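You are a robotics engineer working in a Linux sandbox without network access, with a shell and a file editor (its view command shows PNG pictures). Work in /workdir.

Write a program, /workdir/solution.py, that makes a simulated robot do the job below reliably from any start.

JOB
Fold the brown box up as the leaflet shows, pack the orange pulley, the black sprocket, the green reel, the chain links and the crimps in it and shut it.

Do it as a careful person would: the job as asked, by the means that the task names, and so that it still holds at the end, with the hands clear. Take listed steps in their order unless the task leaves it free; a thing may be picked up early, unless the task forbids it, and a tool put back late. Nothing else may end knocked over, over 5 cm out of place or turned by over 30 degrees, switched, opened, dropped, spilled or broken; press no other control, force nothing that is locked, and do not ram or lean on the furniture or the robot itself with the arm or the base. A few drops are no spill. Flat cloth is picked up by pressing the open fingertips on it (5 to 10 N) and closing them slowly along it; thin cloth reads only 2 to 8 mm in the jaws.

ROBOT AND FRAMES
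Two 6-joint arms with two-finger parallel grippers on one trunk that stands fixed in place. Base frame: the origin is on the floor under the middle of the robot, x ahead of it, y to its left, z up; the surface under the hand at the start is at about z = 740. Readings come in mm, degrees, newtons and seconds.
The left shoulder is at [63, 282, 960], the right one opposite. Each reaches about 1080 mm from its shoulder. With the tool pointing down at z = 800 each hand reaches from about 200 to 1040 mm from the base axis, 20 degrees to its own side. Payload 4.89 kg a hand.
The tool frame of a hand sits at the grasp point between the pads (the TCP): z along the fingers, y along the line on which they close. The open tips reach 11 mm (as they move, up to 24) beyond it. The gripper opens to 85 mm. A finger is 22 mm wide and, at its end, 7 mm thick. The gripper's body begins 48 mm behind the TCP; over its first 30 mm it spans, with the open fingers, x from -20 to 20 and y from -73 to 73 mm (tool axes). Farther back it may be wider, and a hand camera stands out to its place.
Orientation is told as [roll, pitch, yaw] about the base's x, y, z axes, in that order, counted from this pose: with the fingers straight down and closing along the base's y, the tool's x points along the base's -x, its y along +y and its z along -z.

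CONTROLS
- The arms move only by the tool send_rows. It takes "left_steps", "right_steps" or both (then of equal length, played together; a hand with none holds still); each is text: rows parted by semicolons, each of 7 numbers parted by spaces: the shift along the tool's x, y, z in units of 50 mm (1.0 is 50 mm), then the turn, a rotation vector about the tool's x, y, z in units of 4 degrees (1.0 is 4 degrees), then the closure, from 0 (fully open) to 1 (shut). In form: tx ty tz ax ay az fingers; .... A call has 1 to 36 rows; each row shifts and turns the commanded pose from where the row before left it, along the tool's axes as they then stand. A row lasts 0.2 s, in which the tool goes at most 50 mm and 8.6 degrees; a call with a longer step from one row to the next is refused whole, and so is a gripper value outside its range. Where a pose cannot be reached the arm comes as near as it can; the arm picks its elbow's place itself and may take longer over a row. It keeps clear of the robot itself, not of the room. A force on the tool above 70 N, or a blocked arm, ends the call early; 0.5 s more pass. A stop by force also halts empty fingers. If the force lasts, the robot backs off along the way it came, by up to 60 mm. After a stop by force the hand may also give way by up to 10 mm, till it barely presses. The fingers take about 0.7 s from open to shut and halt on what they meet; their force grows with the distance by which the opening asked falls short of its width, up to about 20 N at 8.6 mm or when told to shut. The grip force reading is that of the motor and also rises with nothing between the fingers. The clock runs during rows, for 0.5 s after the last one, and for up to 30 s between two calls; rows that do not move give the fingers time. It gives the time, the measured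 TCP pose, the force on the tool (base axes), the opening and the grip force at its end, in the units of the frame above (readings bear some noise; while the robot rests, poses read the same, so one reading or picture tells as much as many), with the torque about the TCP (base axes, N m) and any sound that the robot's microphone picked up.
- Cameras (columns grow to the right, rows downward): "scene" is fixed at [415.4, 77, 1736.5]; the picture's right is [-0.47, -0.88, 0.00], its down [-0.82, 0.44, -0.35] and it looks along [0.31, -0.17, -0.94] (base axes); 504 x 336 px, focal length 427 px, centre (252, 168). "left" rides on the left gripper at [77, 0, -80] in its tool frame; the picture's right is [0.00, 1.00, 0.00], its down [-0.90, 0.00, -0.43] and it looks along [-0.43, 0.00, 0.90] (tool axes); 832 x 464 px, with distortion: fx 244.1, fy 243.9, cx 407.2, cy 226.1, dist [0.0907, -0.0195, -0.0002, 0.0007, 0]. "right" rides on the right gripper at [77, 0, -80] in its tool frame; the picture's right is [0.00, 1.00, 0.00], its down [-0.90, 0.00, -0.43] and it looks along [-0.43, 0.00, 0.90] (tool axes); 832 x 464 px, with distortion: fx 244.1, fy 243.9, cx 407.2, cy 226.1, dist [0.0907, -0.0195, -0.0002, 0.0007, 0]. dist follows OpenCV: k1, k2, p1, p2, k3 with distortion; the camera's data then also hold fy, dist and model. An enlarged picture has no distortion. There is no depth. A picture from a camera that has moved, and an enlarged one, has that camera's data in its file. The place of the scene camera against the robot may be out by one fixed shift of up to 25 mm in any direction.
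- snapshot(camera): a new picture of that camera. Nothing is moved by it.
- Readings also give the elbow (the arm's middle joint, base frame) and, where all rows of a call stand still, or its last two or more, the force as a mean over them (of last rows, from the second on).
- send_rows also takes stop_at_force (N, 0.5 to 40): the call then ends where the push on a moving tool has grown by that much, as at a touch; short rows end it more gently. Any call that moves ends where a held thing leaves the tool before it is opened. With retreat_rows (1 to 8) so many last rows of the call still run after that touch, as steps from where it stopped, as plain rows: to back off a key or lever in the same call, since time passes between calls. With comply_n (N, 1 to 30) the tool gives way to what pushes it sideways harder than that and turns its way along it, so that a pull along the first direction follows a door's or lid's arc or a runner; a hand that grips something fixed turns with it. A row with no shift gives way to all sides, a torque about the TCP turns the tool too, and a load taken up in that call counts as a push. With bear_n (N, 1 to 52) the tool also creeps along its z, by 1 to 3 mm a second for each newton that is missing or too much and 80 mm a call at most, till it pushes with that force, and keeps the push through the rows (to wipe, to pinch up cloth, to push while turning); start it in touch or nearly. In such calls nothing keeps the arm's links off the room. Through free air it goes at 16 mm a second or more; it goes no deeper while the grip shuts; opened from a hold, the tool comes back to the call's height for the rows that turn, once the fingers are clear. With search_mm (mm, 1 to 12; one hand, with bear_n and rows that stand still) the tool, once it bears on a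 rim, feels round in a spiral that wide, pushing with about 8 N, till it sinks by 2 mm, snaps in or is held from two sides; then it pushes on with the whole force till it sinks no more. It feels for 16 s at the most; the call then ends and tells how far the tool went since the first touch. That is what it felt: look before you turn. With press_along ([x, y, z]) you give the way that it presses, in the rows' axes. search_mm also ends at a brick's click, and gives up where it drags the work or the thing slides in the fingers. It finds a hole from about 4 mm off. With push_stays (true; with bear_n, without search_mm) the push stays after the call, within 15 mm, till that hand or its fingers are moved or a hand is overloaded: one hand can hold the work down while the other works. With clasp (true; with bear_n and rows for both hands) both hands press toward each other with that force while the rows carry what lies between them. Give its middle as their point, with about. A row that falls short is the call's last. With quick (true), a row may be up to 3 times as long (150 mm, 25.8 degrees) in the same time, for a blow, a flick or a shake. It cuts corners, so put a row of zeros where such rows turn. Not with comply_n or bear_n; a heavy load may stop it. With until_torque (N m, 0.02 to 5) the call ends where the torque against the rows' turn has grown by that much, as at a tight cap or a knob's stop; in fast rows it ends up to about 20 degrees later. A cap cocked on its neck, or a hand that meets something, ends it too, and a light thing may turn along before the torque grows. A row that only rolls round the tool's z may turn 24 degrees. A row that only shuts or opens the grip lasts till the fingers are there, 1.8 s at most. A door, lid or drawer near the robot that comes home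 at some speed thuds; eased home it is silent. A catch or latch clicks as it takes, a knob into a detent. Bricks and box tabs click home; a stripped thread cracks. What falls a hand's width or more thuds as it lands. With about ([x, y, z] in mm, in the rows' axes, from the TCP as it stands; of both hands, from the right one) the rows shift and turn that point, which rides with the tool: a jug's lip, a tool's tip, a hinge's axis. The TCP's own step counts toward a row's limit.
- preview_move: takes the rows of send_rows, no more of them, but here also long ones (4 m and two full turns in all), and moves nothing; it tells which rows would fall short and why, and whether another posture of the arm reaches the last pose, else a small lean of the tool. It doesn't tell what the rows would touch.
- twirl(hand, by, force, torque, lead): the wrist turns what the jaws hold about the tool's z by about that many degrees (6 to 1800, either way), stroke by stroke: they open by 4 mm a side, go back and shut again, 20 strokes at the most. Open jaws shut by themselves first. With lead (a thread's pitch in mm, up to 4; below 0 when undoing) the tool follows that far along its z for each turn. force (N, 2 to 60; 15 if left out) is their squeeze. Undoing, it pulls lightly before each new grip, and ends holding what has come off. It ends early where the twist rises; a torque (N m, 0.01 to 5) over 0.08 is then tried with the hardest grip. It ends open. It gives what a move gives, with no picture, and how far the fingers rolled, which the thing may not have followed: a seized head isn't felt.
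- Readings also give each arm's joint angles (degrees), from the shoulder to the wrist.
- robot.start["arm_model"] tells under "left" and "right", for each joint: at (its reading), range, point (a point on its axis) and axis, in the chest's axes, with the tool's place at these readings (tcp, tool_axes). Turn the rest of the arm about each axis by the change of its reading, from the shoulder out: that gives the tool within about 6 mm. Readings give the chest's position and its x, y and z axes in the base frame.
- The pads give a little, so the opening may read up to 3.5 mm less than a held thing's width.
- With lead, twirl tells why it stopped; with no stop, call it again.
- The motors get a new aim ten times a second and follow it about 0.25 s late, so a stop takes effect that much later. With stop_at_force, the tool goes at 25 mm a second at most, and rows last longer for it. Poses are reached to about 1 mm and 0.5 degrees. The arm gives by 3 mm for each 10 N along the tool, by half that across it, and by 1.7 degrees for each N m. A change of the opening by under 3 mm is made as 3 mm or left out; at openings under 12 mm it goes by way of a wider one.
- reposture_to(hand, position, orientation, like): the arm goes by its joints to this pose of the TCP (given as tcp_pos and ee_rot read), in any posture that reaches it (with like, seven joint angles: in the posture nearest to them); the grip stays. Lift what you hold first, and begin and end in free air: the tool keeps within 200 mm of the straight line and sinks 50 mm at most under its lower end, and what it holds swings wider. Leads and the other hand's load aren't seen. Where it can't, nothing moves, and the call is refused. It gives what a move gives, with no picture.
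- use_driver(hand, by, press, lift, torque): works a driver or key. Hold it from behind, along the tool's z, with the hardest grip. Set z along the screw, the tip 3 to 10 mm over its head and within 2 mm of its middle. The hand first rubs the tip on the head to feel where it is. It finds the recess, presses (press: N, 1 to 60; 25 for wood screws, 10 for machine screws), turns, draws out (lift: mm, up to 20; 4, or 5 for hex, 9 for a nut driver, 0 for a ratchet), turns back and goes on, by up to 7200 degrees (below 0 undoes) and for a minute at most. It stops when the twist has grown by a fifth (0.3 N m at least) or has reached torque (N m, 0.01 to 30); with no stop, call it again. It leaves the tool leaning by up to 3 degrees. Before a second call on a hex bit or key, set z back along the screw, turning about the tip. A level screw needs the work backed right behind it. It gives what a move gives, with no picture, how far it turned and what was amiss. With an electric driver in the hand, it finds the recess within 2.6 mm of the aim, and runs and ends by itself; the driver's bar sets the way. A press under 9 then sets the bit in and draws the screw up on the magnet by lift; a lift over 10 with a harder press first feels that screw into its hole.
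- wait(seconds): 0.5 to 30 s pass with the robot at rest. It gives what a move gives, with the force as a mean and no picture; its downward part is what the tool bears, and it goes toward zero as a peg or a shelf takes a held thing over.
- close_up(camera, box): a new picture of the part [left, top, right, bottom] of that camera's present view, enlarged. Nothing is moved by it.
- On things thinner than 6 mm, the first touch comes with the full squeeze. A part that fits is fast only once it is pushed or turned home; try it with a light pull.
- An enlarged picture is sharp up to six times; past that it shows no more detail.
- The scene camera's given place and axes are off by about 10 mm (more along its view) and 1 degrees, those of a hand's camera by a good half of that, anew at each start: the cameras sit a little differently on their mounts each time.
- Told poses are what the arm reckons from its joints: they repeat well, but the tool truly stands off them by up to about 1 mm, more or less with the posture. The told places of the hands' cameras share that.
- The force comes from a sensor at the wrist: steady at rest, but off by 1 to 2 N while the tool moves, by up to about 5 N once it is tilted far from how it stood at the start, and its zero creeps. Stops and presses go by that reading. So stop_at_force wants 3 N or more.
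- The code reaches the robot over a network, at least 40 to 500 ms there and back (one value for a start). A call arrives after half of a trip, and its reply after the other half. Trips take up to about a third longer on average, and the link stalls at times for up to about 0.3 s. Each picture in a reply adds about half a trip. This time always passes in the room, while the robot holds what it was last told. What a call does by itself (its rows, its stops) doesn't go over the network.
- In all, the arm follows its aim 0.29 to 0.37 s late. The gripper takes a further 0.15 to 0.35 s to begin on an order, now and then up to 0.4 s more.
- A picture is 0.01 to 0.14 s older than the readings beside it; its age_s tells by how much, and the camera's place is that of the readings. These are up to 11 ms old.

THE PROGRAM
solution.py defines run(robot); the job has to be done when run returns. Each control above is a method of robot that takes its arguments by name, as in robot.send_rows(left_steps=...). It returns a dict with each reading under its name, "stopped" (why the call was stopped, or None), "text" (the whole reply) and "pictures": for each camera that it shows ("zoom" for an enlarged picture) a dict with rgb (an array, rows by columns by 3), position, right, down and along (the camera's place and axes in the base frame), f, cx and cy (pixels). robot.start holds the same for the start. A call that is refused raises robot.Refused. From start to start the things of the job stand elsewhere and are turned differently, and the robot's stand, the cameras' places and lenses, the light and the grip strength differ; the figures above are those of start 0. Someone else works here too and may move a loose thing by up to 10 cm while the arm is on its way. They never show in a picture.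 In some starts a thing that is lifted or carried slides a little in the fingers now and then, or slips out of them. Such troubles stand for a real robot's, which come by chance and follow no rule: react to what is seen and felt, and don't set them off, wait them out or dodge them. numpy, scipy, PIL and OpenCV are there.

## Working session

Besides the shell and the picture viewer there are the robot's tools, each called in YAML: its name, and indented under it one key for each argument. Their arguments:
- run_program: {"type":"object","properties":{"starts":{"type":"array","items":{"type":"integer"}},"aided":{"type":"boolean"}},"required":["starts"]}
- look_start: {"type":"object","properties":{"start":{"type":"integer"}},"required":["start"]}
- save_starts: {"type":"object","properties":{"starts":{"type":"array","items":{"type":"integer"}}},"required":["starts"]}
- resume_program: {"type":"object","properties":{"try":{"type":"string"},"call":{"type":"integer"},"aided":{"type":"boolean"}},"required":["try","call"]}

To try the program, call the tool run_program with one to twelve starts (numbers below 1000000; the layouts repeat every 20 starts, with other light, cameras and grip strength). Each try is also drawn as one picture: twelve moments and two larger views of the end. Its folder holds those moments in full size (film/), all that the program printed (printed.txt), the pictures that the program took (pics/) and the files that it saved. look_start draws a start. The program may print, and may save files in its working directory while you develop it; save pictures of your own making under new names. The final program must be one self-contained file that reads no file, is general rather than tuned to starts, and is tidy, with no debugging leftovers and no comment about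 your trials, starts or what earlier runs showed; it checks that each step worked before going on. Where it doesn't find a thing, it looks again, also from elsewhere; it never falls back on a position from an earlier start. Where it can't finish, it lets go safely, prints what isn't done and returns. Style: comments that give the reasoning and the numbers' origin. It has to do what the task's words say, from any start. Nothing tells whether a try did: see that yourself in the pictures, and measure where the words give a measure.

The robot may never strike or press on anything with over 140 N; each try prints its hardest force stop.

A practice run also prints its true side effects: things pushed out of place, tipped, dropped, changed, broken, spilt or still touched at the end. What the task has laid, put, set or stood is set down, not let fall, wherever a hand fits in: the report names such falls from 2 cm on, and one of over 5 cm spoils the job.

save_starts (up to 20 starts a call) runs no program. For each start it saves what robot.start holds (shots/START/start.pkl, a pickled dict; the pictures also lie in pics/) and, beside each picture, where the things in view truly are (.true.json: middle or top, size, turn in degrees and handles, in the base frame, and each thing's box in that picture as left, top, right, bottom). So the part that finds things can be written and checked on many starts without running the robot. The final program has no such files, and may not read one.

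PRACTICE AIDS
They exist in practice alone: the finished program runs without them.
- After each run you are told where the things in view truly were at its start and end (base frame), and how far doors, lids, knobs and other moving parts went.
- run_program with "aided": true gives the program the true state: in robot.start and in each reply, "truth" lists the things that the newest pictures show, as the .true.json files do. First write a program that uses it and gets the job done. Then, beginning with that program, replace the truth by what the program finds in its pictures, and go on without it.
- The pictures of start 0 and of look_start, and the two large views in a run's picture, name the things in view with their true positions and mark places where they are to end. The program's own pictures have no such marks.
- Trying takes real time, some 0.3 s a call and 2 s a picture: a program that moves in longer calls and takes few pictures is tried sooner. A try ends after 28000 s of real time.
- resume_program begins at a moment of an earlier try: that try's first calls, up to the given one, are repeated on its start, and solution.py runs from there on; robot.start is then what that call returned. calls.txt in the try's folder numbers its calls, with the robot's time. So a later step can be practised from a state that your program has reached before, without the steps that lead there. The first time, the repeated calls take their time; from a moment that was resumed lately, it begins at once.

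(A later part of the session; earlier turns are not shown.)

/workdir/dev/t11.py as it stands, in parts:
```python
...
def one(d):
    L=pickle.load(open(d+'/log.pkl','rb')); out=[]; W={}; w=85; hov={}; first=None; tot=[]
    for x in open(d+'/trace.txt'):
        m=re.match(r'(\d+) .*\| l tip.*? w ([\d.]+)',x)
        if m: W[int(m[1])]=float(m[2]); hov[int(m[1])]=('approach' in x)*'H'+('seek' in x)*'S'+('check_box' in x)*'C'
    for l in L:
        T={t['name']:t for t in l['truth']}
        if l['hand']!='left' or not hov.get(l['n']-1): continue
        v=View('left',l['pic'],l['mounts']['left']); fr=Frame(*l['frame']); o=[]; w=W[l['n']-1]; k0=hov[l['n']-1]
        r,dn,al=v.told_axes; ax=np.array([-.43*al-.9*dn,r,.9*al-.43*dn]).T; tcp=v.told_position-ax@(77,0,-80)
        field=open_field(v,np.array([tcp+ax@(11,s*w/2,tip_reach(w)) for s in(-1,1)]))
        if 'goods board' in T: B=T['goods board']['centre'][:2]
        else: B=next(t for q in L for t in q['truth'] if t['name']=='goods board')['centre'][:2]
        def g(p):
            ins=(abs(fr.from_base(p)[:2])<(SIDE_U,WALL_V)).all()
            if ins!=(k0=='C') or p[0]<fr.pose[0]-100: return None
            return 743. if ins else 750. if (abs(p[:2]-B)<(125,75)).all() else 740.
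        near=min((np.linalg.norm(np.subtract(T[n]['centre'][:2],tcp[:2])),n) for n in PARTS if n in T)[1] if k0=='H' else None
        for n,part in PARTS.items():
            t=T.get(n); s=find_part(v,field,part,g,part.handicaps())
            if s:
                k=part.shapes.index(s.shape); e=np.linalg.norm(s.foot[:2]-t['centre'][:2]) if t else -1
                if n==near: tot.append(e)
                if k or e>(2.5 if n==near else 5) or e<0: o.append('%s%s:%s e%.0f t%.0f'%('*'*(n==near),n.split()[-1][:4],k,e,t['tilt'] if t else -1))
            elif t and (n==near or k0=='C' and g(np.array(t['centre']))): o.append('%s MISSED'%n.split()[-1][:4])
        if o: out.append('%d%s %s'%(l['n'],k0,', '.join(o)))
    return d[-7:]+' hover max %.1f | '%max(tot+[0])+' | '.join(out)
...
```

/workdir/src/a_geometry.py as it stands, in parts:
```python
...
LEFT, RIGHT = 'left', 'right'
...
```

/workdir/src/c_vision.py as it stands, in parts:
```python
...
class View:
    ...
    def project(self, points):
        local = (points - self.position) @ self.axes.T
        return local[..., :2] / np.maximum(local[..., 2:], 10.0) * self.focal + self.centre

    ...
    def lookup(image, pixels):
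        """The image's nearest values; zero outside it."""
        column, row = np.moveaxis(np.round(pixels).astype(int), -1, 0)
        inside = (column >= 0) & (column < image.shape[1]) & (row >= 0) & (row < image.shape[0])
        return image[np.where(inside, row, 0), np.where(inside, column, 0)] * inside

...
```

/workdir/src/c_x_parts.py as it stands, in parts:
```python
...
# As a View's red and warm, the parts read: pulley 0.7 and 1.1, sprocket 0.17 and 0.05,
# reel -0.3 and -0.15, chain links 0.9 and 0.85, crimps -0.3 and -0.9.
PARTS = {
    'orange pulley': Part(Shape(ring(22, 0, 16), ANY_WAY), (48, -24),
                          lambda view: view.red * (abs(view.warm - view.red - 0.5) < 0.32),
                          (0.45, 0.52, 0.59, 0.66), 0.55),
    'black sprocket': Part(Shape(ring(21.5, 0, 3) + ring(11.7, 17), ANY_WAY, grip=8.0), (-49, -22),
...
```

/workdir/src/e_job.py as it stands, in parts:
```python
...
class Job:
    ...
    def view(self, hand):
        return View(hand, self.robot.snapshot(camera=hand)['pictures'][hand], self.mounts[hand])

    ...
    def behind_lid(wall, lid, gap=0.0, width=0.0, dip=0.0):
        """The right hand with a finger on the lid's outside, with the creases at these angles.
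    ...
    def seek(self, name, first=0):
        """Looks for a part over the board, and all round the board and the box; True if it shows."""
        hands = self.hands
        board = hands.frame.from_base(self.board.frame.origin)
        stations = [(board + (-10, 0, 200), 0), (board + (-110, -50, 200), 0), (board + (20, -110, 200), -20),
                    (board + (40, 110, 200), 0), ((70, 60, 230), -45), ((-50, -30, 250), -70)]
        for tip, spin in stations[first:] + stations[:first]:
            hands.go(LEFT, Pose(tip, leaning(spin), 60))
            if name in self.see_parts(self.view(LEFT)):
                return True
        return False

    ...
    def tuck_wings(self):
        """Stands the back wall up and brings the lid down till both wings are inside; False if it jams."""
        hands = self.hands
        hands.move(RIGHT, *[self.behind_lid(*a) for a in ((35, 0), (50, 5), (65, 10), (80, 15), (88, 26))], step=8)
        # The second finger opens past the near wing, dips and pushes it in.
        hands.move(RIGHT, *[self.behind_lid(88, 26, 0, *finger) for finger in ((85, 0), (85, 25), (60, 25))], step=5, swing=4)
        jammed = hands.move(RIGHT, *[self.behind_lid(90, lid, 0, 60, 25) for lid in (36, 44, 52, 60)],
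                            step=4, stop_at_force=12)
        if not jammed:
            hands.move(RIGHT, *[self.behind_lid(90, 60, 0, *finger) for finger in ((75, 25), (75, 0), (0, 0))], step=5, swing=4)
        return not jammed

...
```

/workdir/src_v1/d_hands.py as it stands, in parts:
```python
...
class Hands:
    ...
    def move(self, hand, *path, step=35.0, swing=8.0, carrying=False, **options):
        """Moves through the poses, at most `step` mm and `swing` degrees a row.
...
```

View /workdir/pics/m.png

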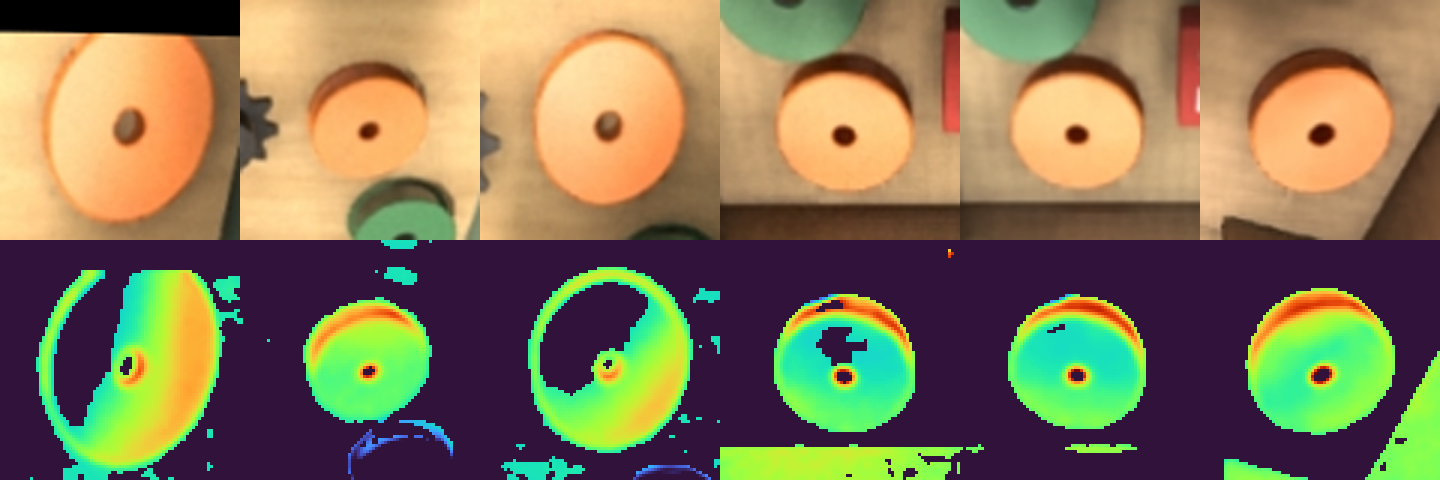

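```bash
cd /workdir && python3 - <<'E'
p='src/c_x_parts.py'
s=open(p).read()
s=s.replace("""lambda view: view.red * (abs(view.warm - view.red - 0.5) < 0.32),
                          (0.45, 0.52, 0.59, 0.66), 0.55),""","""lambda view: (view.red + 0.15 * (view.light > 252)) * (abs(view.warm - view.red - 0.5) < 0.32),
                          (0.3, 0.38, 0.45, 0.52, 0.59, 0.66), 0.55),""")
s=s.replace("chain links 0.9 and 0.85, crimps -0.3 and -0.9.\n","chain links 0.9 and 0.85, crimps -0.3 and -0.9. In strong light the pulley's\n# red is clipped, which takes up to 0.35 off both.\n")
open(p,'w').write(s)
p='src/e_job.py'
s=open(p).read()
s=s.replace("stations = [(board + (-10, 0, 200), 0),","stations = [(board + (-30, 0, 200), 0),")
s=s.replace("""        if not jammed:
            hands.move(RIGHT, *[self.behind_lid(90, 60, 0, *finger) for finger in ((75, 25), (75, 0), (0, 0))], step=5, swing=4)
""","""        if not jammed:              # it rises over the lid's edge before it shuts, or it would push the box along
            hands.move(RIGHT, *[self.behind_lid(90, 60, 0, *finger) for finger in ((75, 25), (75, -12), (35, -6), (0, 0))],
                       step=5, swing=4)
""")
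open(p,'w').write(s)
p='dev/t11.py'
s=open(p).read()
s=s.replace("k0=='C' and g(np.array(t['centre'])))","k0!='H' and g(np.array(t['centre'])) and v.lookup(field,v.project(np.array(t['centre'],float))+[[0,-45],[0,35],[40,0],[-40,0]]).all())")
s=s.replace("if k or e>(2.5 if n==near else 5) or e<0","if e>(2.5 if n==near else 12) or e<0")
open(p,'w').write(s)
E
time python3 dev/t11.py 071 069 060_start2 060_start34 | cut -c1-420
```

```text
start56 hover max 2.3 | 
start57 hover max 1.7 | 
start58 hover max 2.2 | 
start59 hover max 1.7 | 
start62 hover max 1.5 | 
start64 hover max 1.2 | 
start67 hover max 1.2 | 
start71 hover max 1.3 | 
start74 hover max 1.2 | 
start75 hover max 1.7 | 266S reel MISSED | 282S reel MISSED
start40 hover max 1.3 | 
start42 hover max 1.1 | 318S reel MISSED
start43 hover max 1.5 | 
start44 hover max 0.9 | 314S reel MISSED
start46 hover max 1.2 | 
start47 hover max 1.4 | 312S reel MISSED
start51 hover max 1.5 | 
start52 hover max 1.3 | 
start53 hover max 1.0 | 
start55 hover max 1.5 | 312S reel MISSED
start21 hover max 1.1 | 
start25 hover max 2.1 | 
start28 hover max 1.4 | 
start29 hover max 1.4 | 
start34 hover max 1.2 | 
real	2m45.980s
user	5m14.889s
sys	0m1.659s
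```

```bash
cd /workdir && ls && wc -l src/* && cat dev/build.py
```

```text
dev
pics
runs
shots
solution.py
src
src_v1
start0
   94 src/a_geometry.py
   97 src/b_blank.py
  273 src/c_vision.py
  201 src/c_x_parts.py
  152 src/d_hands.py
  760 src/e_job.py
   15 src/g_run.py
 1592 total
"""build.py [final] | [from=RUN:first[:last],...] [last=step] [extra=file]"""
import sys,glob
a=dict(x.split('=') if '=' in x else (x,1) for x in sys.argv[1:])
s=''.join(open(f).read() for f in sorted(glob.glob('/workdir/src/*.py')))
if 'final' not in a:
    res={0.0:(0,None,None,a.get('last'))}
    for f in a['from'].split(',') if 'from' in a else ():
        r,first,*last=f.split(':'); d=glob.glob('/workdir/runs/%s'%r) or glob.glob('/workdir/runs/%s*'%r); assert len(d)==1,d
        call,state=open('%s/state_%s.txt'%(d[0],first)).read().split('\n',1)
        if int(d[0].split('/')[-1][:3])<65: call=[l.split()[0] for l in open(d[0]+'/calls.txt') if 'preview' not in l and l[0].isdigit()][int(call)-1]
        print('resume',d[0].split('/')[-1],'call',call)
        t=[float(l.split()[1]) for l in open(d[0]+'/calls.txt') if l.split()[0]==call][0]
        res[t]=(int(call),state,first,last[0] if last else a.get('last'))
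    if 'extra' in a: s+='\n'+open(a['extra']).read()
    s+='\nRESUME=%r\n'%res+open('/workdir/dev/dbg.py').read()
open(a.get('out','/workdir/solution.py'),'w').write(s); compile(s,'s','exec')
```

```bash
cd /workdir && cat src/a_geometry.py src/b_blank.py
```

```text
"""Folds a mailer box from its flat blank, packs five parts into it and shuts it.

The box is modelled as rigid panels on hinges. Fitting that model's outline to the hand cameras'
pictures tells where the box stands and at what angle each crease has come to rest; all moves are
planned in the box's own frame. One hand pins the card to the table while the other folds, in the
leaflet's order: sides, ears, front wall (rolled over the ears till its tabs click), the lid's wings
and flap, back wall. The left hand then packs the parts, and the right one tucks the lid in.

Lengths are in mm, angles in degrees and forces in newtons.
"""
import re
from contextlib import suppress

import cv2
import numpy as np
from scipy.optimize import least_squares
from scipy.spatial.transform import Rotation

LEFT, RIGHT = 'left', 'right'
TABLE_Z = 740.0                 # given with the task; felt for where a millimetre matters
UP = np.array([0.0, 0.0, 1.0])


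class Stuck(Exception):
    """A step did not work, and trying it again did not help."""


# ---------------------------------------------------------------- geometry

def sind(angle):
    return np.sin(np.radians(angle))


def cosd(angle):
    return np.cos(np.radians(angle))


def heading(azimuth):
    return np.array([cosd(azimuth), sind(azimuth), 0.0])


def turn(axis, angle):
    """Rotation matrix: `angle` degrees about the unit vector `axis`."""
    return Rotation.from_rotvec(np.radians(angle) * np.asarray(axis, float)).as_matrix()


def wrap(angle, period=360.0):
    return (angle + period / 2) % period - period / 2


FINGERS_DOWN = np.diag([-1.0, 1.0, -1.0])       # the tool's axes at roll = pitch = yaw = 0


def tool(spin=0.0, lean=0.0, toward=0.0):
    """Tool axes: fingers down, spun about the vertical, the body then leant toward an azimuth.

    Spin 0 closes along y with the camera on the -x side; spin 90 closes along x.
    """
    return turn(heading(toward + 90), lean) @ turn(UP, spin) @ FINGERS_DOWN


def tip_reach(width):
    """How far the finger tips stand beyond the TCP: 11 mm open, 24 mm shut.

    The fingers swing on 57.5 mm links, which stand 37 mm outward when open.
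    """
    return np.sqrt(57.5 ** 2 - (37 - (85.4 - width) / 2) ** 2) - 33


FINGER_WIDTH, FINGER_THICKNESS = 22.0, 7.5
KNUCKLE = 13.0                  # from pad face to the finger's back, from 6 mm above the tip on


def corner_drop(axes, width=0.0):
    """Height of the middle of the finger tips over their lowest corner."""
    return FINGER_WIDTH / 2 * abs(axes[2, 0]) + (width / 2 + FINGER_THICKNESS) * abs(axes[2, 1])


class Frame:
    """A frame that lies on the table, at (x, y) and turned by yaw."""

    def __init__(self, x=0.0, y=0.0, yaw=0.0):
        self.pose = np.array([x, y, yaw], float)
        self.origin = np.array([x, y, TABLE_Z])
        self.axes = turn(UP, yaw)

    def to_base(self, points):
        return np.asarray(points, float) @ self.axes.T + self.origin

    def from_base(self, points):
        return (np.asarray(points, float) - self.origin) @ self.axes


TABLE = Frame()


# ---------------------------------------------------------------- the blank
# The box's frame has its origin under the middle of the base, v toward the front wall and u
# across. Sizes are in mm, measured on the flat blank with the hand cameras. The card is 3 mm
# thick and hinges in its middle plane.

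CARD = 3.0
SIDE_U, WALL_V, EAR_V = 89.0, 81.5, 78.5        # creases of the sides, end walls and ears
WING_U, LID_V, FLAP_V = 85.0, -130.3, -283.0    # creases of the wings, the lid and its flap
RIDGE_V, INNER_V, INNER_END = 130.4, 136.5, 182.4
SIDE_HEIGHT, WING_HEIGHT, FLAP_HEIGHT = 48.0, 39.3, 39.0
RIDGE_Z = 52.0                                  # top of the rolled front wall
SIDES = {'near': -1, 'far': 1}                  # sign of u


def rectangle(u0, u1, v0, v1):
    return [(u0, v0), (u1, v0), (u1, v1), (u0, v1)]


def symmetric(half):
    return half + [(-u, v) for u, v in reversed(half)]


class Panel:
    """A flat piece of the blank: its outline, and the crease that ties it to its parent."""

    def __init__(self, outline, parent=None, crease=(0, 0), outward=(0, 1)):
        self.outline = np.array(outline, float)
        self.parent = parent
        self.crease = np.array([crease[0], crease[1], CARD / 2])
        self.axis = np.array([outward[1], -outward[0], 0.0])
        # Points every 5 mm along the edges, clear of the corners, and the edges' directions.
        points, tangents = [], []
        for a, b in zip(self.outline, np.roll(self.outline, -1, axis=0)):
            length = np.linalg.norm(b - a)
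            count = int((length - 2) // 5)
            for offset in (np.arange(count) - (count - 1) / 2) * 5:
                points.append((a + b) / 2 + (b - a) * offset / length)
                tangents.append((b - a) / length)
        self.edge = np.c_[points, np.full(len(points), CARD / 2)]
        self.tangent = np.c_[tangents, np.zeros(len(points))]


def make_panels():
    """The blank's panels, each after its parent."""
    panels = {
        'base': Panel(rectangle(-SIDE_U, SIDE_U, -WALL_V, WALL_V)),
        'front wall': Panel(rectangle(-90.5, 90.5, WALL_V, RIDGE_V), 'base', (0, WALL_V)),
        'ridge': Panel(rectangle(-86, 86, RIDGE_V, INNER_V), 'front wall', (0, RIDGE_V)),
        'inner wall': Panel(symmetric([(86, INNER_V), (83, INNER_END), (66, INNER_END), (64, 185.4),
                                       (33, 185.4), (31, INNER_END)]), 'ridge', (0, INNER_V)),
        'back wall': Panel(rectangle(-SIDE_U, SIDE_U, LID_V, -WALL_V), 'base', (0, -WALL_V), (0, -1)),
        'lid': Panel(rectangle(-WING_U, WING_U, FLAP_V, LID_V), 'back wall', (0, LID_V), (0, -1)),
        'flap': Panel(symmetric([(80, FLAP_V), (68, FLAP_V - FLAP_HEIGHT)]), 'lid', (0, FLAP_V), (0, -1)),
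    }
    for name, s in SIDES.items():
        def mirrored(outline):
            return [(s * u, v) for u, v in outline]
        panels[name + ' side'] = Panel(
            mirrored(rectangle(SIDE_U, SIDE_U + SIDE_HEIGHT, -EAR_V, EAR_V)), 'base', (s * SIDE_U, 0), (s, 0))
        panels[name + ' front ear'] = Panel(
            mirrored([(91.5, EAR_V), (135, EAR_V), (135, 118), (124.5, 137.3), (91.5, 137.3)]),
            name + ' side', (0, EAR_V))
        panels[name + ' back ear'] = Panel(
            mirrored([(92.3, -134), (125, -134), (135, -115), (135, -EAR_V), (92.3, -EAR_V)]),
            name + ' side', (0, -EAR_V), (0, -1))
        panels[name + ' wing'] = Panel(
            mirrored([(WING_U, -275.5), (124.3, -260.5), (124.3, -180), (117, -165), (108, -152), (101, -144),
                      (93, -138.8), (WING_U, -137.3)]), 'lid', (s * WING_U, 0), (s, 0))
    return panels


PANELS = make_panels()


def folded(angles, frame=None):
    """For each panel, the rotation and shift from the flat blank to where it stands.

    Creases left out of `angles` are flat. The result is in the base frame if `frame` is given.
    """
    places = {'base': (frame.axes, frame.origin) if frame else (np.eye(3), np.zeros(3))}
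    for name, panel in PANELS.items():
        if panel.parent:
            rotation, shift = places[panel.parent]
            if angles.get(name):
                fold = turn(panel.axis, angles[name])
                rotation, shift = rotation @ fold, rotation @ (panel.crease - fold @ panel.crease) + shift
            places[name] = rotation, shift
    return places


def slab(name, places):
    """The corners of a panel's two faces."""
    rotation, shift = places[name]
    outline = PANELS[name].outline
    return [np.c_[outline, np.full(len(outline), z)] @ rotation.T + shift for z in (0.0, CARD)]
```

```bash
cd /workdir && cat src/c_vision.py src/c_x_parts.py
```

```text
# ---------------------------------------------------------------- seeing the box
# Things are told apart by the logs of colour ratios, which shadows leave alone, counted from the
# green table's own values in the same picture:
#               red / green     red / blue
#     floor        +0.16           +0.1
#     card      +0.2 to +0.6    +0.3 to +0.9     (the more where card lights card)

class View:
    """A hand camera's picture without distortion, and where the camera stood."""

    def __init__(self, hand, picture, mount):
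        self.hand = hand
        self.focal = np.array([picture['f'], picture.get('fy', picture['f'])])
        self.centre = np.array([picture['cx'], picture['cy']])
        matrix = np.diag([*self.focal, 1.0])
        matrix[:2, 2] = self.centre
        self.rgb = cv2.undistort(picture['rgb'].astype(np.float32), matrix,
                                 np.array(picture.get('dist', np.zeros(5)), float))
        self.told_position = np.array(picture['position'], float)
        self.told_axes = np.array([picture['right'], picture['down'], picture['along']], float)
        self.set_mount(mount)

        self.smooth = cv2.GaussianBlur(self.rgb, (0, 0), 0.9) + 4      # + 4: black has no hue
        self.light = self.smooth.max(axis=2)
        red, warm = (np.log(self.smooth[..., 0] / self.smooth[..., k]) for k in (1, 2))
        greenish = (red < -0.04) & (warm > red + 0.03) & (self.light > 50)
        self.red = red - (np.median(red[greenish]) if greenish.sum() > 1000 else -0.13)
        self.warm = warm - (np.median(warm[greenish]) if greenish.sum() > 1000 else 0.05)
        self.table = (abs(self.red) < 0.085) & (abs(self.warm) < 0.15) & (self.light > 30)
        self.card = (self.red > 0.13) & (self.red < 0.7) & (self.warm > 0.22) & (self.light > 40)
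        self.backdrop = self.table | (self.warm < 0.18) & (self.light > 55)

    def set_mount(self, mount):
        """Corrects the told place by the mount's error: a shift (mm) and a turn (degrees)."""
        self.position = self.told_position + mount[:3] @ self.told_axes
        self.axes = Rotation.from_rotvec(np.radians(mount[3:])).as_matrix() @ self.told_axes

    def project(self, points):
        local = (points - self.position) @ self.axes.T
        return local[..., :2] / np.maximum(local[..., 2:], 10.0) * self.focal + self.centre

    def on_plane(self, pixels, z):
        """Where the rays of these pixels meet the level plane at height z."""
        pixels = np.asarray(pixels, float)
        rays = np.concatenate([(pixels - self.centre) / self.focal, np.ones(pixels.shape[:-1] + (1,))], -1)
        rays = rays @ self.axes
        return self.position + rays * (z - self.position[2]) / np.minimum(rays[..., 2:], -0.05)

    @staticmethod
    def lookup(image, pixels):
        """The image's nearest values; zero outside it."""
        column, row = np.moveaxis(np.round(pixels).astype(int), -1, 0)
        inside = (column >= 0) & (column < image.shape[1]) & (row >= 0) & (row < image.shape[0])
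        return image[np.where(inside, row, 0), np.where(inside, column, 0)] * inside

    def paint(self, polygons):
        """A mask of the picture, set where any of these polygons (base frame) would show."""
        mask = np.zeros(self.red.shape, np.uint8)
        for polygon in polygons:
            corners = np.clip(self.project(polygon), -2e4, 2e4)
            cv2.fillPoly(mask, [np.round(corners * 16).astype(np.int32)], 1, shift=4)
        return mask


class Outline:
    """Points of the box that should lie on its outline in a view, and where that is seen to run."""

    def __init__(self, view, places):
        self.view = view
        covered = view.paint([face for name in PANELS for face in slab(name, places)])
        names, points, normals = [], [], []
        for index, (name, panel) in enumerate(PANELS.items()):
            rotation, shift = places[name]
            middle = panel.edge @ rotation.T + shift
            pixel = view.project(middle)
            along = view.project(middle + panel.tangent @ rotation.T) - pixel
            across = along[:, ::-1] * [1, -1] / np.maximum(np.linalg.norm(along, axis=1, keepdims=True), 1e-6)
            thickness = view.project(middle + rotation[:, 2]) - pixel
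            for normal in (across, -across):
                # Of the edge's two faces, the one that stands farther out draws the outline.
                point = panel.edge + np.outer(np.sign((thickness * normal).sum(1)), UP * CARD / 2)
                rim = view.project(point @ rotation.T + shift)
                free = view.lookup(view.light, rim) > 5
                for distance in (2.5, 4.5):
                    free &= view.lookup(covered, rim + distance * normal) == 0
                names.append(np.full(free.sum(), index))
                points.append(point[free])
                normals.append(normal[free])
        self.panel, self.point, self.normal = map(np.concatenate, (names, points, normals))
        self.found = np.zeros(len(self.panel), bool)
        self.seen = np.zeros((len(self.panel), 2))

    def placed(self, places):
        rotations, shifts = (np.array(part)[self.panel] for part in zip(*places.values()))
        return np.einsum('nij,nj->ni', rotations, self.point) + shifts

    def match(self, places, reach):
        """Seeks across the outline, `reach` pixels each way, for the nearest step off the card."""
        if not len(self.panel):
            return
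        view, rim = self.view, self.view.project(self.placed(places))
        steps = np.arange(-reach - 3, reach + 3.1, 0.5)
        pixels = (rim[:, None] + steps[:, None] * self.normal[:, None]).astype(np.float32)
        colour = cv2.remap(view.smooth, pixels[..., 0], pixels[..., 1], cv2.INTER_LINEAR,
                           borderMode=cv2.BORDER_REPLICATE)
        warm = np.log(colour[..., 0] / colour[..., 2])
        # The step lies where the colour is an even mix of those 2.5 pixels to either side.
        count = len(steps) - 11
        inner, here, after, outer = (slice(k, k + count) for k in (0, 5, 6, 11))
        mix = colour[:, inner] + colour[:, outer]
        level = np.log(mix[..., 0] / mix[..., 2])
        before, behind = warm[:, here] - level, warm[:, after] - level
        step = (view.lookup(view.card, pixels[:, inner]) & view.lookup(view.backdrop, pixels[:, outer])
                & (before >= -0.004) & (behind < 0.004) & (before > behind))
        offset = steps[here] + 0.5 * before / np.maximum(before - behind, 1e-6)
        best = np.argmin(np.where(step, abs(offset), np.inf), axis=1)
        rows = np.arange(len(best))
        self.found = step[rows, best]
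        self.seen = rim + np.where(self.found, offset[rows, best], 0)[:, None] * self.normal

    def errors(self, places):
        return ((self.view.project(self.placed(places)) - self.seen) * self.normal).sum(1)[self.found]

    def tally(self, places):
        """How many points agree with the picture, and how many have bare table on their card side."""
        inside = self.view.project(self.placed(places)) - 3.5 * self.normal
        return int((abs(self.errors(places)) < 1.5).sum()), int(self.view.lookup(self.view.table, inside).sum())


def search_box(view, frame, angles, shift, swing):
    """Tries all places within `shift` mm and `swing` degrees; gives the one that suits the view best."""
    places = folded(angles, frame)
    outline = Outline(view, places)
    if len(outline.panel) < 20:
        return frame
    pick = slice(None, None, max(1, len(outline.panel) // 120))
    rim = outline.placed(places)[pick]
    outward = outline.normal[pick] @ view.axes[:2]
    outward -= np.outer(outward[:, 2], np.ones(3)) * (rim - view.position) / (rim - view.position)[:, 2:]
    outward /= np.linalg.norm(outward, axis=1, keepdims=True)
    evidence = view.card.astype(np.float32) - view.table
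    best = frame.pose
    for step, shift, swing in ((10.0, shift, swing), (3.0, 12.0, 4.0)):
        probes = [frame.from_base(rim + side * step * outward) for side in (-1, 1)]
        grid = np.mgrid[-shift:shift + 1:step, -shift:shift + 1:step].reshape(2, -1).T + best[:2]
        offsets = np.c_[grid, np.zeros(len(grid))][:, None]
        scores = []
        for yaw in best[2] + np.arange(-swing, swing + 0.1, step / 3):
            inside, outside = (view.lookup(evidence, view.project(Frame(0, 0, yaw).to_base(p) + offsets))
                               for p in probes)
            score = (inside - outside).sum(1)
            scores.append((score.max(), *grid[score.argmax()], yaw))
        best = np.array(max(scores)[1:])
    return Frame(*best)


def search_crease(view, frame, angles, name, board):
    """Tries all angles of one crease; gives the one that covers most card and least backdrop.

    Of angles that the view cannot tell apart, it is the one nearest to what is expected.
    """
    evidence = (view.card * 1.0 - view.backdrop) * (1 - view.paint([board.corners]))
    scores = {}
    for angle in range(0, 111, 5):
        places = folded({**angles, name: angle}, frame)
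        covered = view.paint([face for panel in PANELS for face in slab(panel, places)])
        scores[angle] = evidence[covered > 0].sum() - 3 * abs(angle - angles[name])
    return max(scores, key=scores.get)


class Fit:
    """Fits the box's outline to views: its place, its loose creases and, if asked, the camera mounts.

    `doubts` tells for each loose crease how far, in degrees, it may be off the given angle.
    """

    def __init__(self, views, frame, angles, doubts, mounts=None):
        hands = list(mounts or ())
        start = np.concatenate([frame.pose, [angles.get(name, 0.0) for name in doubts]]
                               + [mounts[hand] for hand in hands])
        # The mounts are off by about 5 mm and 0.5 degrees, as the task says.
        spread = np.concatenate([[30, 30, 10], list(doubts.values())] + [[5, 5, 5, 0.6, 0.6, 0.6]] * len(hands))

        def adopt(values):
            self.frame = Frame(*values[:3])
            self.angles = {**angles, **dict(zip(doubts, values[3:]))}
            self.mounts = dict(zip(hands, values[3 + len(doubts):].reshape(-1, 6)))
            for view in views:
                if view.hand in self.mounts:
                    view.set_mount(self.mounts[view.hand])
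            return folded(self.angles, self.frame)

        def residuals(values, outlines, tolerance):
            places = adopt(values)
            errors = np.concatenate([outline.errors(places) for outline in outlines])
            # Errors along one edge go together, so a point counts as good to only two pixels;
            # those beyond the tolerance count ever less.
            soft = np.sign(errors) * tolerance * np.sqrt(np.log1p((errors / tolerance) ** 2))
            return np.concatenate([soft / 2, (values - start) / spread])

        values = start
        for reach in (16, 8, 4, 3):
            places = adopt(values)
            outlines = [Outline(view, places) for view in views]
            for outline in outlines:
                outline.match(places, reach)
            result = least_squares(residuals, values, args=(outlines, reach / 4), x_scale=spread, max_nfev=12)
            values = result.x
        places = adopt(values)
        self.outlines = outlines
        self.tallies = [outline.tally(places) for outline in outlines]
        self.sigma = np.sqrt(np.diag(np.linalg.inv(result.jac.T @ result.jac)))
        self.doubts = dict(zip(doubts, self.sigma[3:]))

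    def agrees(self):
        """True if every view bears the fit out."""
        return all(agree >= 30 and deny <= 0.1 * agree for agree, deny in self.tallies)

    def sound(self):
        """True if the views also fix the box's place well enough to work by."""
        return self.agrees() and max(self.sigma[:2]) < 2.0 and self.sigma[2] < 0.9


class Board:
    """The board that the parts lie on."""

    SIZE, HEIGHT = np.array([250.0, 150.0]), 10.0

    def __init__(self, frame):
        self.frame = frame
        length, width = self.SIZE / 2
        self.corners = frame.to_base([(u, v, self.HEIGHT) for u, v in rectangle(-length, length, -width, width)])
        self.near_y = self.corners[:, 1].min()

    def carries(self, point):
        return bool((abs(self.frame.from_base(point)[:2]) < self.SIZE / 2).all())


def map_table(views, frame):
    """From views of the flat blank: the x of the table's front edge, and the board."""
    cell = 2.0
    x, y = np.mgrid[300:1100:cell, -600:500:cell]

    def votes(z, evidence):
        points = np.stack([x, y, np.full_like(x, z)], -1)
        total = np.zeros(x.shape)
        for view in views:
            ahead = (points - view.position) @ view.axes[2] > 50
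            total += view.lookup(evidence(view), view.project(points)) * ahead
        return total

    # The table begins where, coming from the robot, most of the floor is behind and green ahead.
    green = votes(TABLE_Z, lambda view: view.table * 2.0 - (view.light > 50))
    blank = np.zeros(x.shape, np.uint8)
    for name in PANELS:
        corners = (slab(name, folded({}, frame))[0][:, :2] - (x[0, 0], y[0, 0])) / cell
        cv2.fillPoly(blank, [np.round(corners[:, ::-1]).astype(np.int32)], 1)
    blank = cv2.dilate(blank, np.ones((7, 7))) > 0
    near = (abs(y - frame.pose[1] - 50) < 350) & (x < frame.pose[0]) & ~blank
    edge = x[np.argmin(np.cumsum((np.sign(green) * near).sum(1))), 0] + cell / 2

    # The board has the card's colour; the duster is far more yellow.
    wood = votes(TABLE_Z + Board.HEIGHT, lambda view: (view.card & (view.warm < 0.7)) * 1.0 - view.table) > 0
    wood &= ~blank & (x > edge + 20) & (y > frame.pose[1])
    wood = cv2.morphologyEx(wood.astype(np.uint8), cv2.MORPH_OPEN, np.ones((3, 3)))
    for contour in cv2.findContours(wood, cv2.RETR_EXTERNAL, cv2.CHAIN_APPROX_SIMPLE)[0]:
        (column, row), size, angle = cv2.minAreaRect(contour)
        if np.allclose(np.sort(size) * cell, np.sort(Board.SIZE), atol=30):
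            yaw = wrap(-angle + 90 * (size[0] > size[1]), 180)
            return edge, Board(Frame(x[0, 0] + row * cell, y[0, 0] + column * cell, yaw))
    return edge, None


# ---------------------------------------------------------------- the parts
# Sizes are in mm, measured with the hand cameras.

ANY_WAY, BY_SIDES = range(0, 180, 15), (0, 90)


def ring(radius, *heights):
    return [(*radius * heading(a)[:2], z) for z in heights for a in range(0, 360, 15)]


def block(length, width, height):
    corners = np.array(rectangle(-length / 2, length / 2, -width / 2, width / 2))
    return [(*point, z) for z in (0, height) for a, b in zip(corners, np.roll(corners, -1, axis=0))
            for point in np.linspace(a, b, 8, endpoint=False)]


class Shape:
    """One way for a part to lie: points on its rims, and the azimuths along which jaws can hold it.

    The finger tips hold it at height `grip`. Of the points, those in `sure` always show its colour.
    An outline counts as this shape if it fits to within `tolerance`.
    """

    def __init__(self, points, ways, grip=5.0, sure=None, tolerance=2.2):
        self.points, self.sure = np.array(points), np.array(sure or points)
        self.ways, self.grip, self.tolerance = ways, grip, tolerance

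    def width(self, way):
        return np.ptp(self.points[self.points[:, 2] > self.grip] @ heading(way))

    def tumbled(self, angle):
        """The same rolled about its x axis, as it may land after a slip."""
        points = self.points @ turn([1, 0, 0], angle).T
        points -= [0, (points[:, 1].min() + points[:, 1].max()) / 2, points[:, 2].min()]
        if angle == 180:
            return Shape(points, self.ways, self.grip)
        return Shape(points, [90 if angle == 90 else 0], 10.0, tolerance=1.5)


# Stands for a part that fits none of its shapes, as when it leans on something.
LUMP = Shape(ring(27, 0, 30), BY_SIDES + (45, 135), sure=ring(10, 12), tolerance=0.5)


class Part:
    """A thing to pack, and its slot (u, v) in the box. `rolls` are its other ways to lie.

    `colour` tells for each pixel of a view how much it is like the part. Colours come out
    stronger or weaker with camera and light, so the outline is tried at several `levels`;
    a fair share of what lies within must reach `core`.
    """

    def __init__(self, shape, slot, colour, levels, core, rolls=(90,)):
        self.shapes = [shape, *map(shape.tumbled, rolls), LUMP]
        self.slot, self.colour, self.levels, self.core = slot, colour, levels, core

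    def handicaps(self):
        """What at first speaks against each of its shapes, as mm of misfit."""
        return [0.0, *(0.2 if shape.ways is ANY_WAY else 0.7 for shape in self.shapes[1:-1]), np.inf]


# As a View's red and warm, the parts read: pulley 0.7 and 1.1, sprocket 0.17 and 0.05,
# reel -0.3 and -0.15, chain links 0.9 and 0.85, crimps -0.3 and -0.9. In strong light the pulley's
# red is clipped, which takes up to 0.35 off both.
PARTS = {
    'orange pulley': Part(Shape(ring(22, 0, 16), ANY_WAY), (48, -24),
                          lambda view: (view.red + 0.15 * (view.light > 252)) * (abs(view.warm - view.red - 0.5) < 0.32),
                          (0.3, 0.38, 0.45, 0.52, 0.59, 0.66), 0.55),
    'black sprocket': Part(Shape(ring(21.5, 0, 3) + ring(11.7, 17), ANY_WAY, grip=8.0), (-49, -22),
                           lambda view: (0.5 - view.warm) * (view.red > 0.08) * (view.light > 6) * (view.light < 150),
                           (0.2, 0.3, 0.38), 0.33, rolls=(123, 180)),
    'green reel': Part(Shape(ring(22, 0, 18), ANY_WAY, sure=ring(22, 18)), (-1, -37),
                       lambda view: (0.2 - view.red) * (view.warm > view.red - 0.1),
                       (0.12, 0.22, 0.3, 0.38), 0.36),
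    'chain links': Part(Shape(block(50, 34, 18), BY_SIDES), (28, 31),
                        lambda view: view.red * (view.warm < view.red + 0.14), (0.4, 0.55, 0.7), 0.65),
    'crimps': Part(Shape(block(46, 30, 18), BY_SIDES), (-30, 31),
                   lambda view: -view.warm * (view.warm < view.red - 0.2), (0.2, 0.35, 0.5), 0.45),
}


class Sighting:
    """A part where it lies: its shape, the middle of its foot (base frame) and its yaw."""

    def __init__(self, shape, foot, yaw):
        self.shape, self.foot, self.yaw = shape, np.array(foot, float), yaw

    def placed(self, points=None):
        return (self.shape.points if points is None else points) @ turn(UP, self.yaw).T + self.foot


def fit_part(view, hull, shape, foot, yaw):
    """Lays a shape into a blob's convex hull; gives what is left amiss (mm) and the sighting.

    They are compared by how far each reaches in 24 directions of the picture. Blur takes
    about two pixels off a blob all round, which is fitted too.
    """
    directions = np.array([heading(a)[:2] for a in range(0, 360, 15)]).T
    seen = (hull @ directions).max(axis=0)
    scale = (foot - view.position) @ view.axes[2] / view.focal[0]

    def sighting(values):
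        return Sighting(shape, (*values[:2], foot[2]), values[2] * (shape.ways is not ANY_WAY))

    def residuals(values):
        least, most = ((view.project(sighting(values).placed(points)) @ directions).max(axis=0)
                       for points in (shape.sure, shape.points))
        whole = seen + values[3]
        return np.append((np.clip(whole, least, most) - whole) * scale, values[3] - 2)

    result = least_squares(residuals, [*foot[:2], yaw, 2], loss='soft_l1', x_scale=[1, 1, 3, 1], max_nfev=15)
    return np.sqrt(np.mean(result.fun ** 2)), sighting(result.x)


def open_field(view, corners):
    """A mask of the picture, clear of its edges and of the hand whose finger tips have these inner corners."""
    (left, row), (right, _) = view.project(corners).astype(int)
    field = np.zeros(view.red.shape, bool)
    field[2:row - 4, 2:-2] = field[2:row + 40, left + 3:right - 3] = True
    return field


def find_part(view, field, part, ground, handicaps):
    """The best sighting of a part that shows whole within a field of the view, or None.

    `ground` tells the height under a point, or None where the part is not sought;
    `handicaps` tell what speaks against each of its shapes.
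    """
    colour, fits = part.colour(view), []
    for level in part.levels:
        mask = cv2.medianBlur((colour > level).astype(np.uint8), 3)
        for contour in cv2.findContours(mask, cv2.RETR_EXTERNAL, cv2.CHAIN_APPROX_NONE)[0]:
            hull = cv2.convexHull(contour)
            if cv2.contourArea(contour) < max(100, 0.6 * cv2.contourArea(hull)) or not view.lookup(field, contour).all():
                continue
            hull = hull[:, 0].astype(float)
            rim = view.on_plane(hull, TABLE_Z + 15)
            foot = (rim.min(axis=0) + rim.max(axis=0)) / 2
            inside = cv2.drawContours(np.zeros_like(mask), [contour], 0, 1, cv2.FILLED) > 0
            if (not 25 < np.ptp(rim, axis=0).max() < 110 or np.percentile(colour[inside], 85) < part.core
                    or not ground(foot)):
                continue
            foot[2] = ground(foot)
            for shape, handicap in zip(part.shapes, handicaps):
                for yaw in (0,) if shape.ways is ANY_WAY or shape is LUMP else range(0, 360, 60):
                    error, sighting = fit_part(view, hull, shape, foot, yaw)
                    if error < shape.tolerance and np.isfinite(handicap):
                        fits.append((error + handicap, sighting))
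    return min(fits, key=lambda fit: fit[0], default=(None, None))[1]


# ---------------------------------------------------------------- room for the hand

def room_for_hand(tips, axes, width, obstacles):
    """For each place of the finger tips, how near the hand comes to any of these points.

    The hand's half sizes, along and across the closing line, are tabled by height over the tips:
    fingers, knuckles, linkage and body. The camera is a ball beside it.
    """
    x, y, z = np.moveaxis((obstacles - tips[:, None]) @ axes, -1, 0)
    finger = width / 2
    along = np.interp(-z, (5, 6, 38, 46, 100), (finger + FINGER_THICKNESS, finger + KNUCKLE, finger + KNUCKLE, finger + 31, 73))
    across = np.interp(-z, (36, 40, 95, 110), (FINGER_WIDTH / 2, 20, 20, 54))
    hand = np.linalg.norm(np.maximum([abs(x) - across, abs(y) - along, z], 0), axis=0)
    camera = np.linalg.norm([x - 81, y, z + 92 + tip_reach(width)], axis=0) - 34
    return np.minimum(hand, camera).min(axis=1)


def margin(points):
    """How far an outline keeps within the part of the base that the lid's wings and flap leave free."""
    u, v = points[..., 0], points[..., 1]
    return np.minimum(75.5 - abs(u), 63 - abs(v + 1.5)).min(axis=-1)


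def gap(outlines, other):
    """The clear distance between convex outlines and another one; below zero where they overlap."""
    directions = np.array([heading(a) for a in range(0, 360, 15)]).T
    return ((other @ directions).min(axis=0) - (outlines @ directions).max(axis=-2)).max(axis=-1)


def cramp(room):
    """What tight room is worth in mm of detour: 5 mm cover the errors of camera and arm."""
    return np.where(room > 0.5, 12 * np.maximum(0, 5 - room), np.inf)


def leaning(spin, lean=15):
    """Tool axes that close level, with the hand leant toward its camera for more reach."""
    return tool(spin, lean, spin + 180)


def angle_between(pose, other):
    return np.degrees(Rotation.from_matrix(pose.axes.T @ other.axes).magnitude())


SPARE_OPENING = 14.0            # over a part's width, on the way down round it
CARRY_Z = RIDGE_Z + 22          # of the finger tips: what they hold then passes 10 mm over the walls


def aloft(pose):
    return Pose([*pose.tip[:2], CARRY_Z], pose.axes, pose.width)
```

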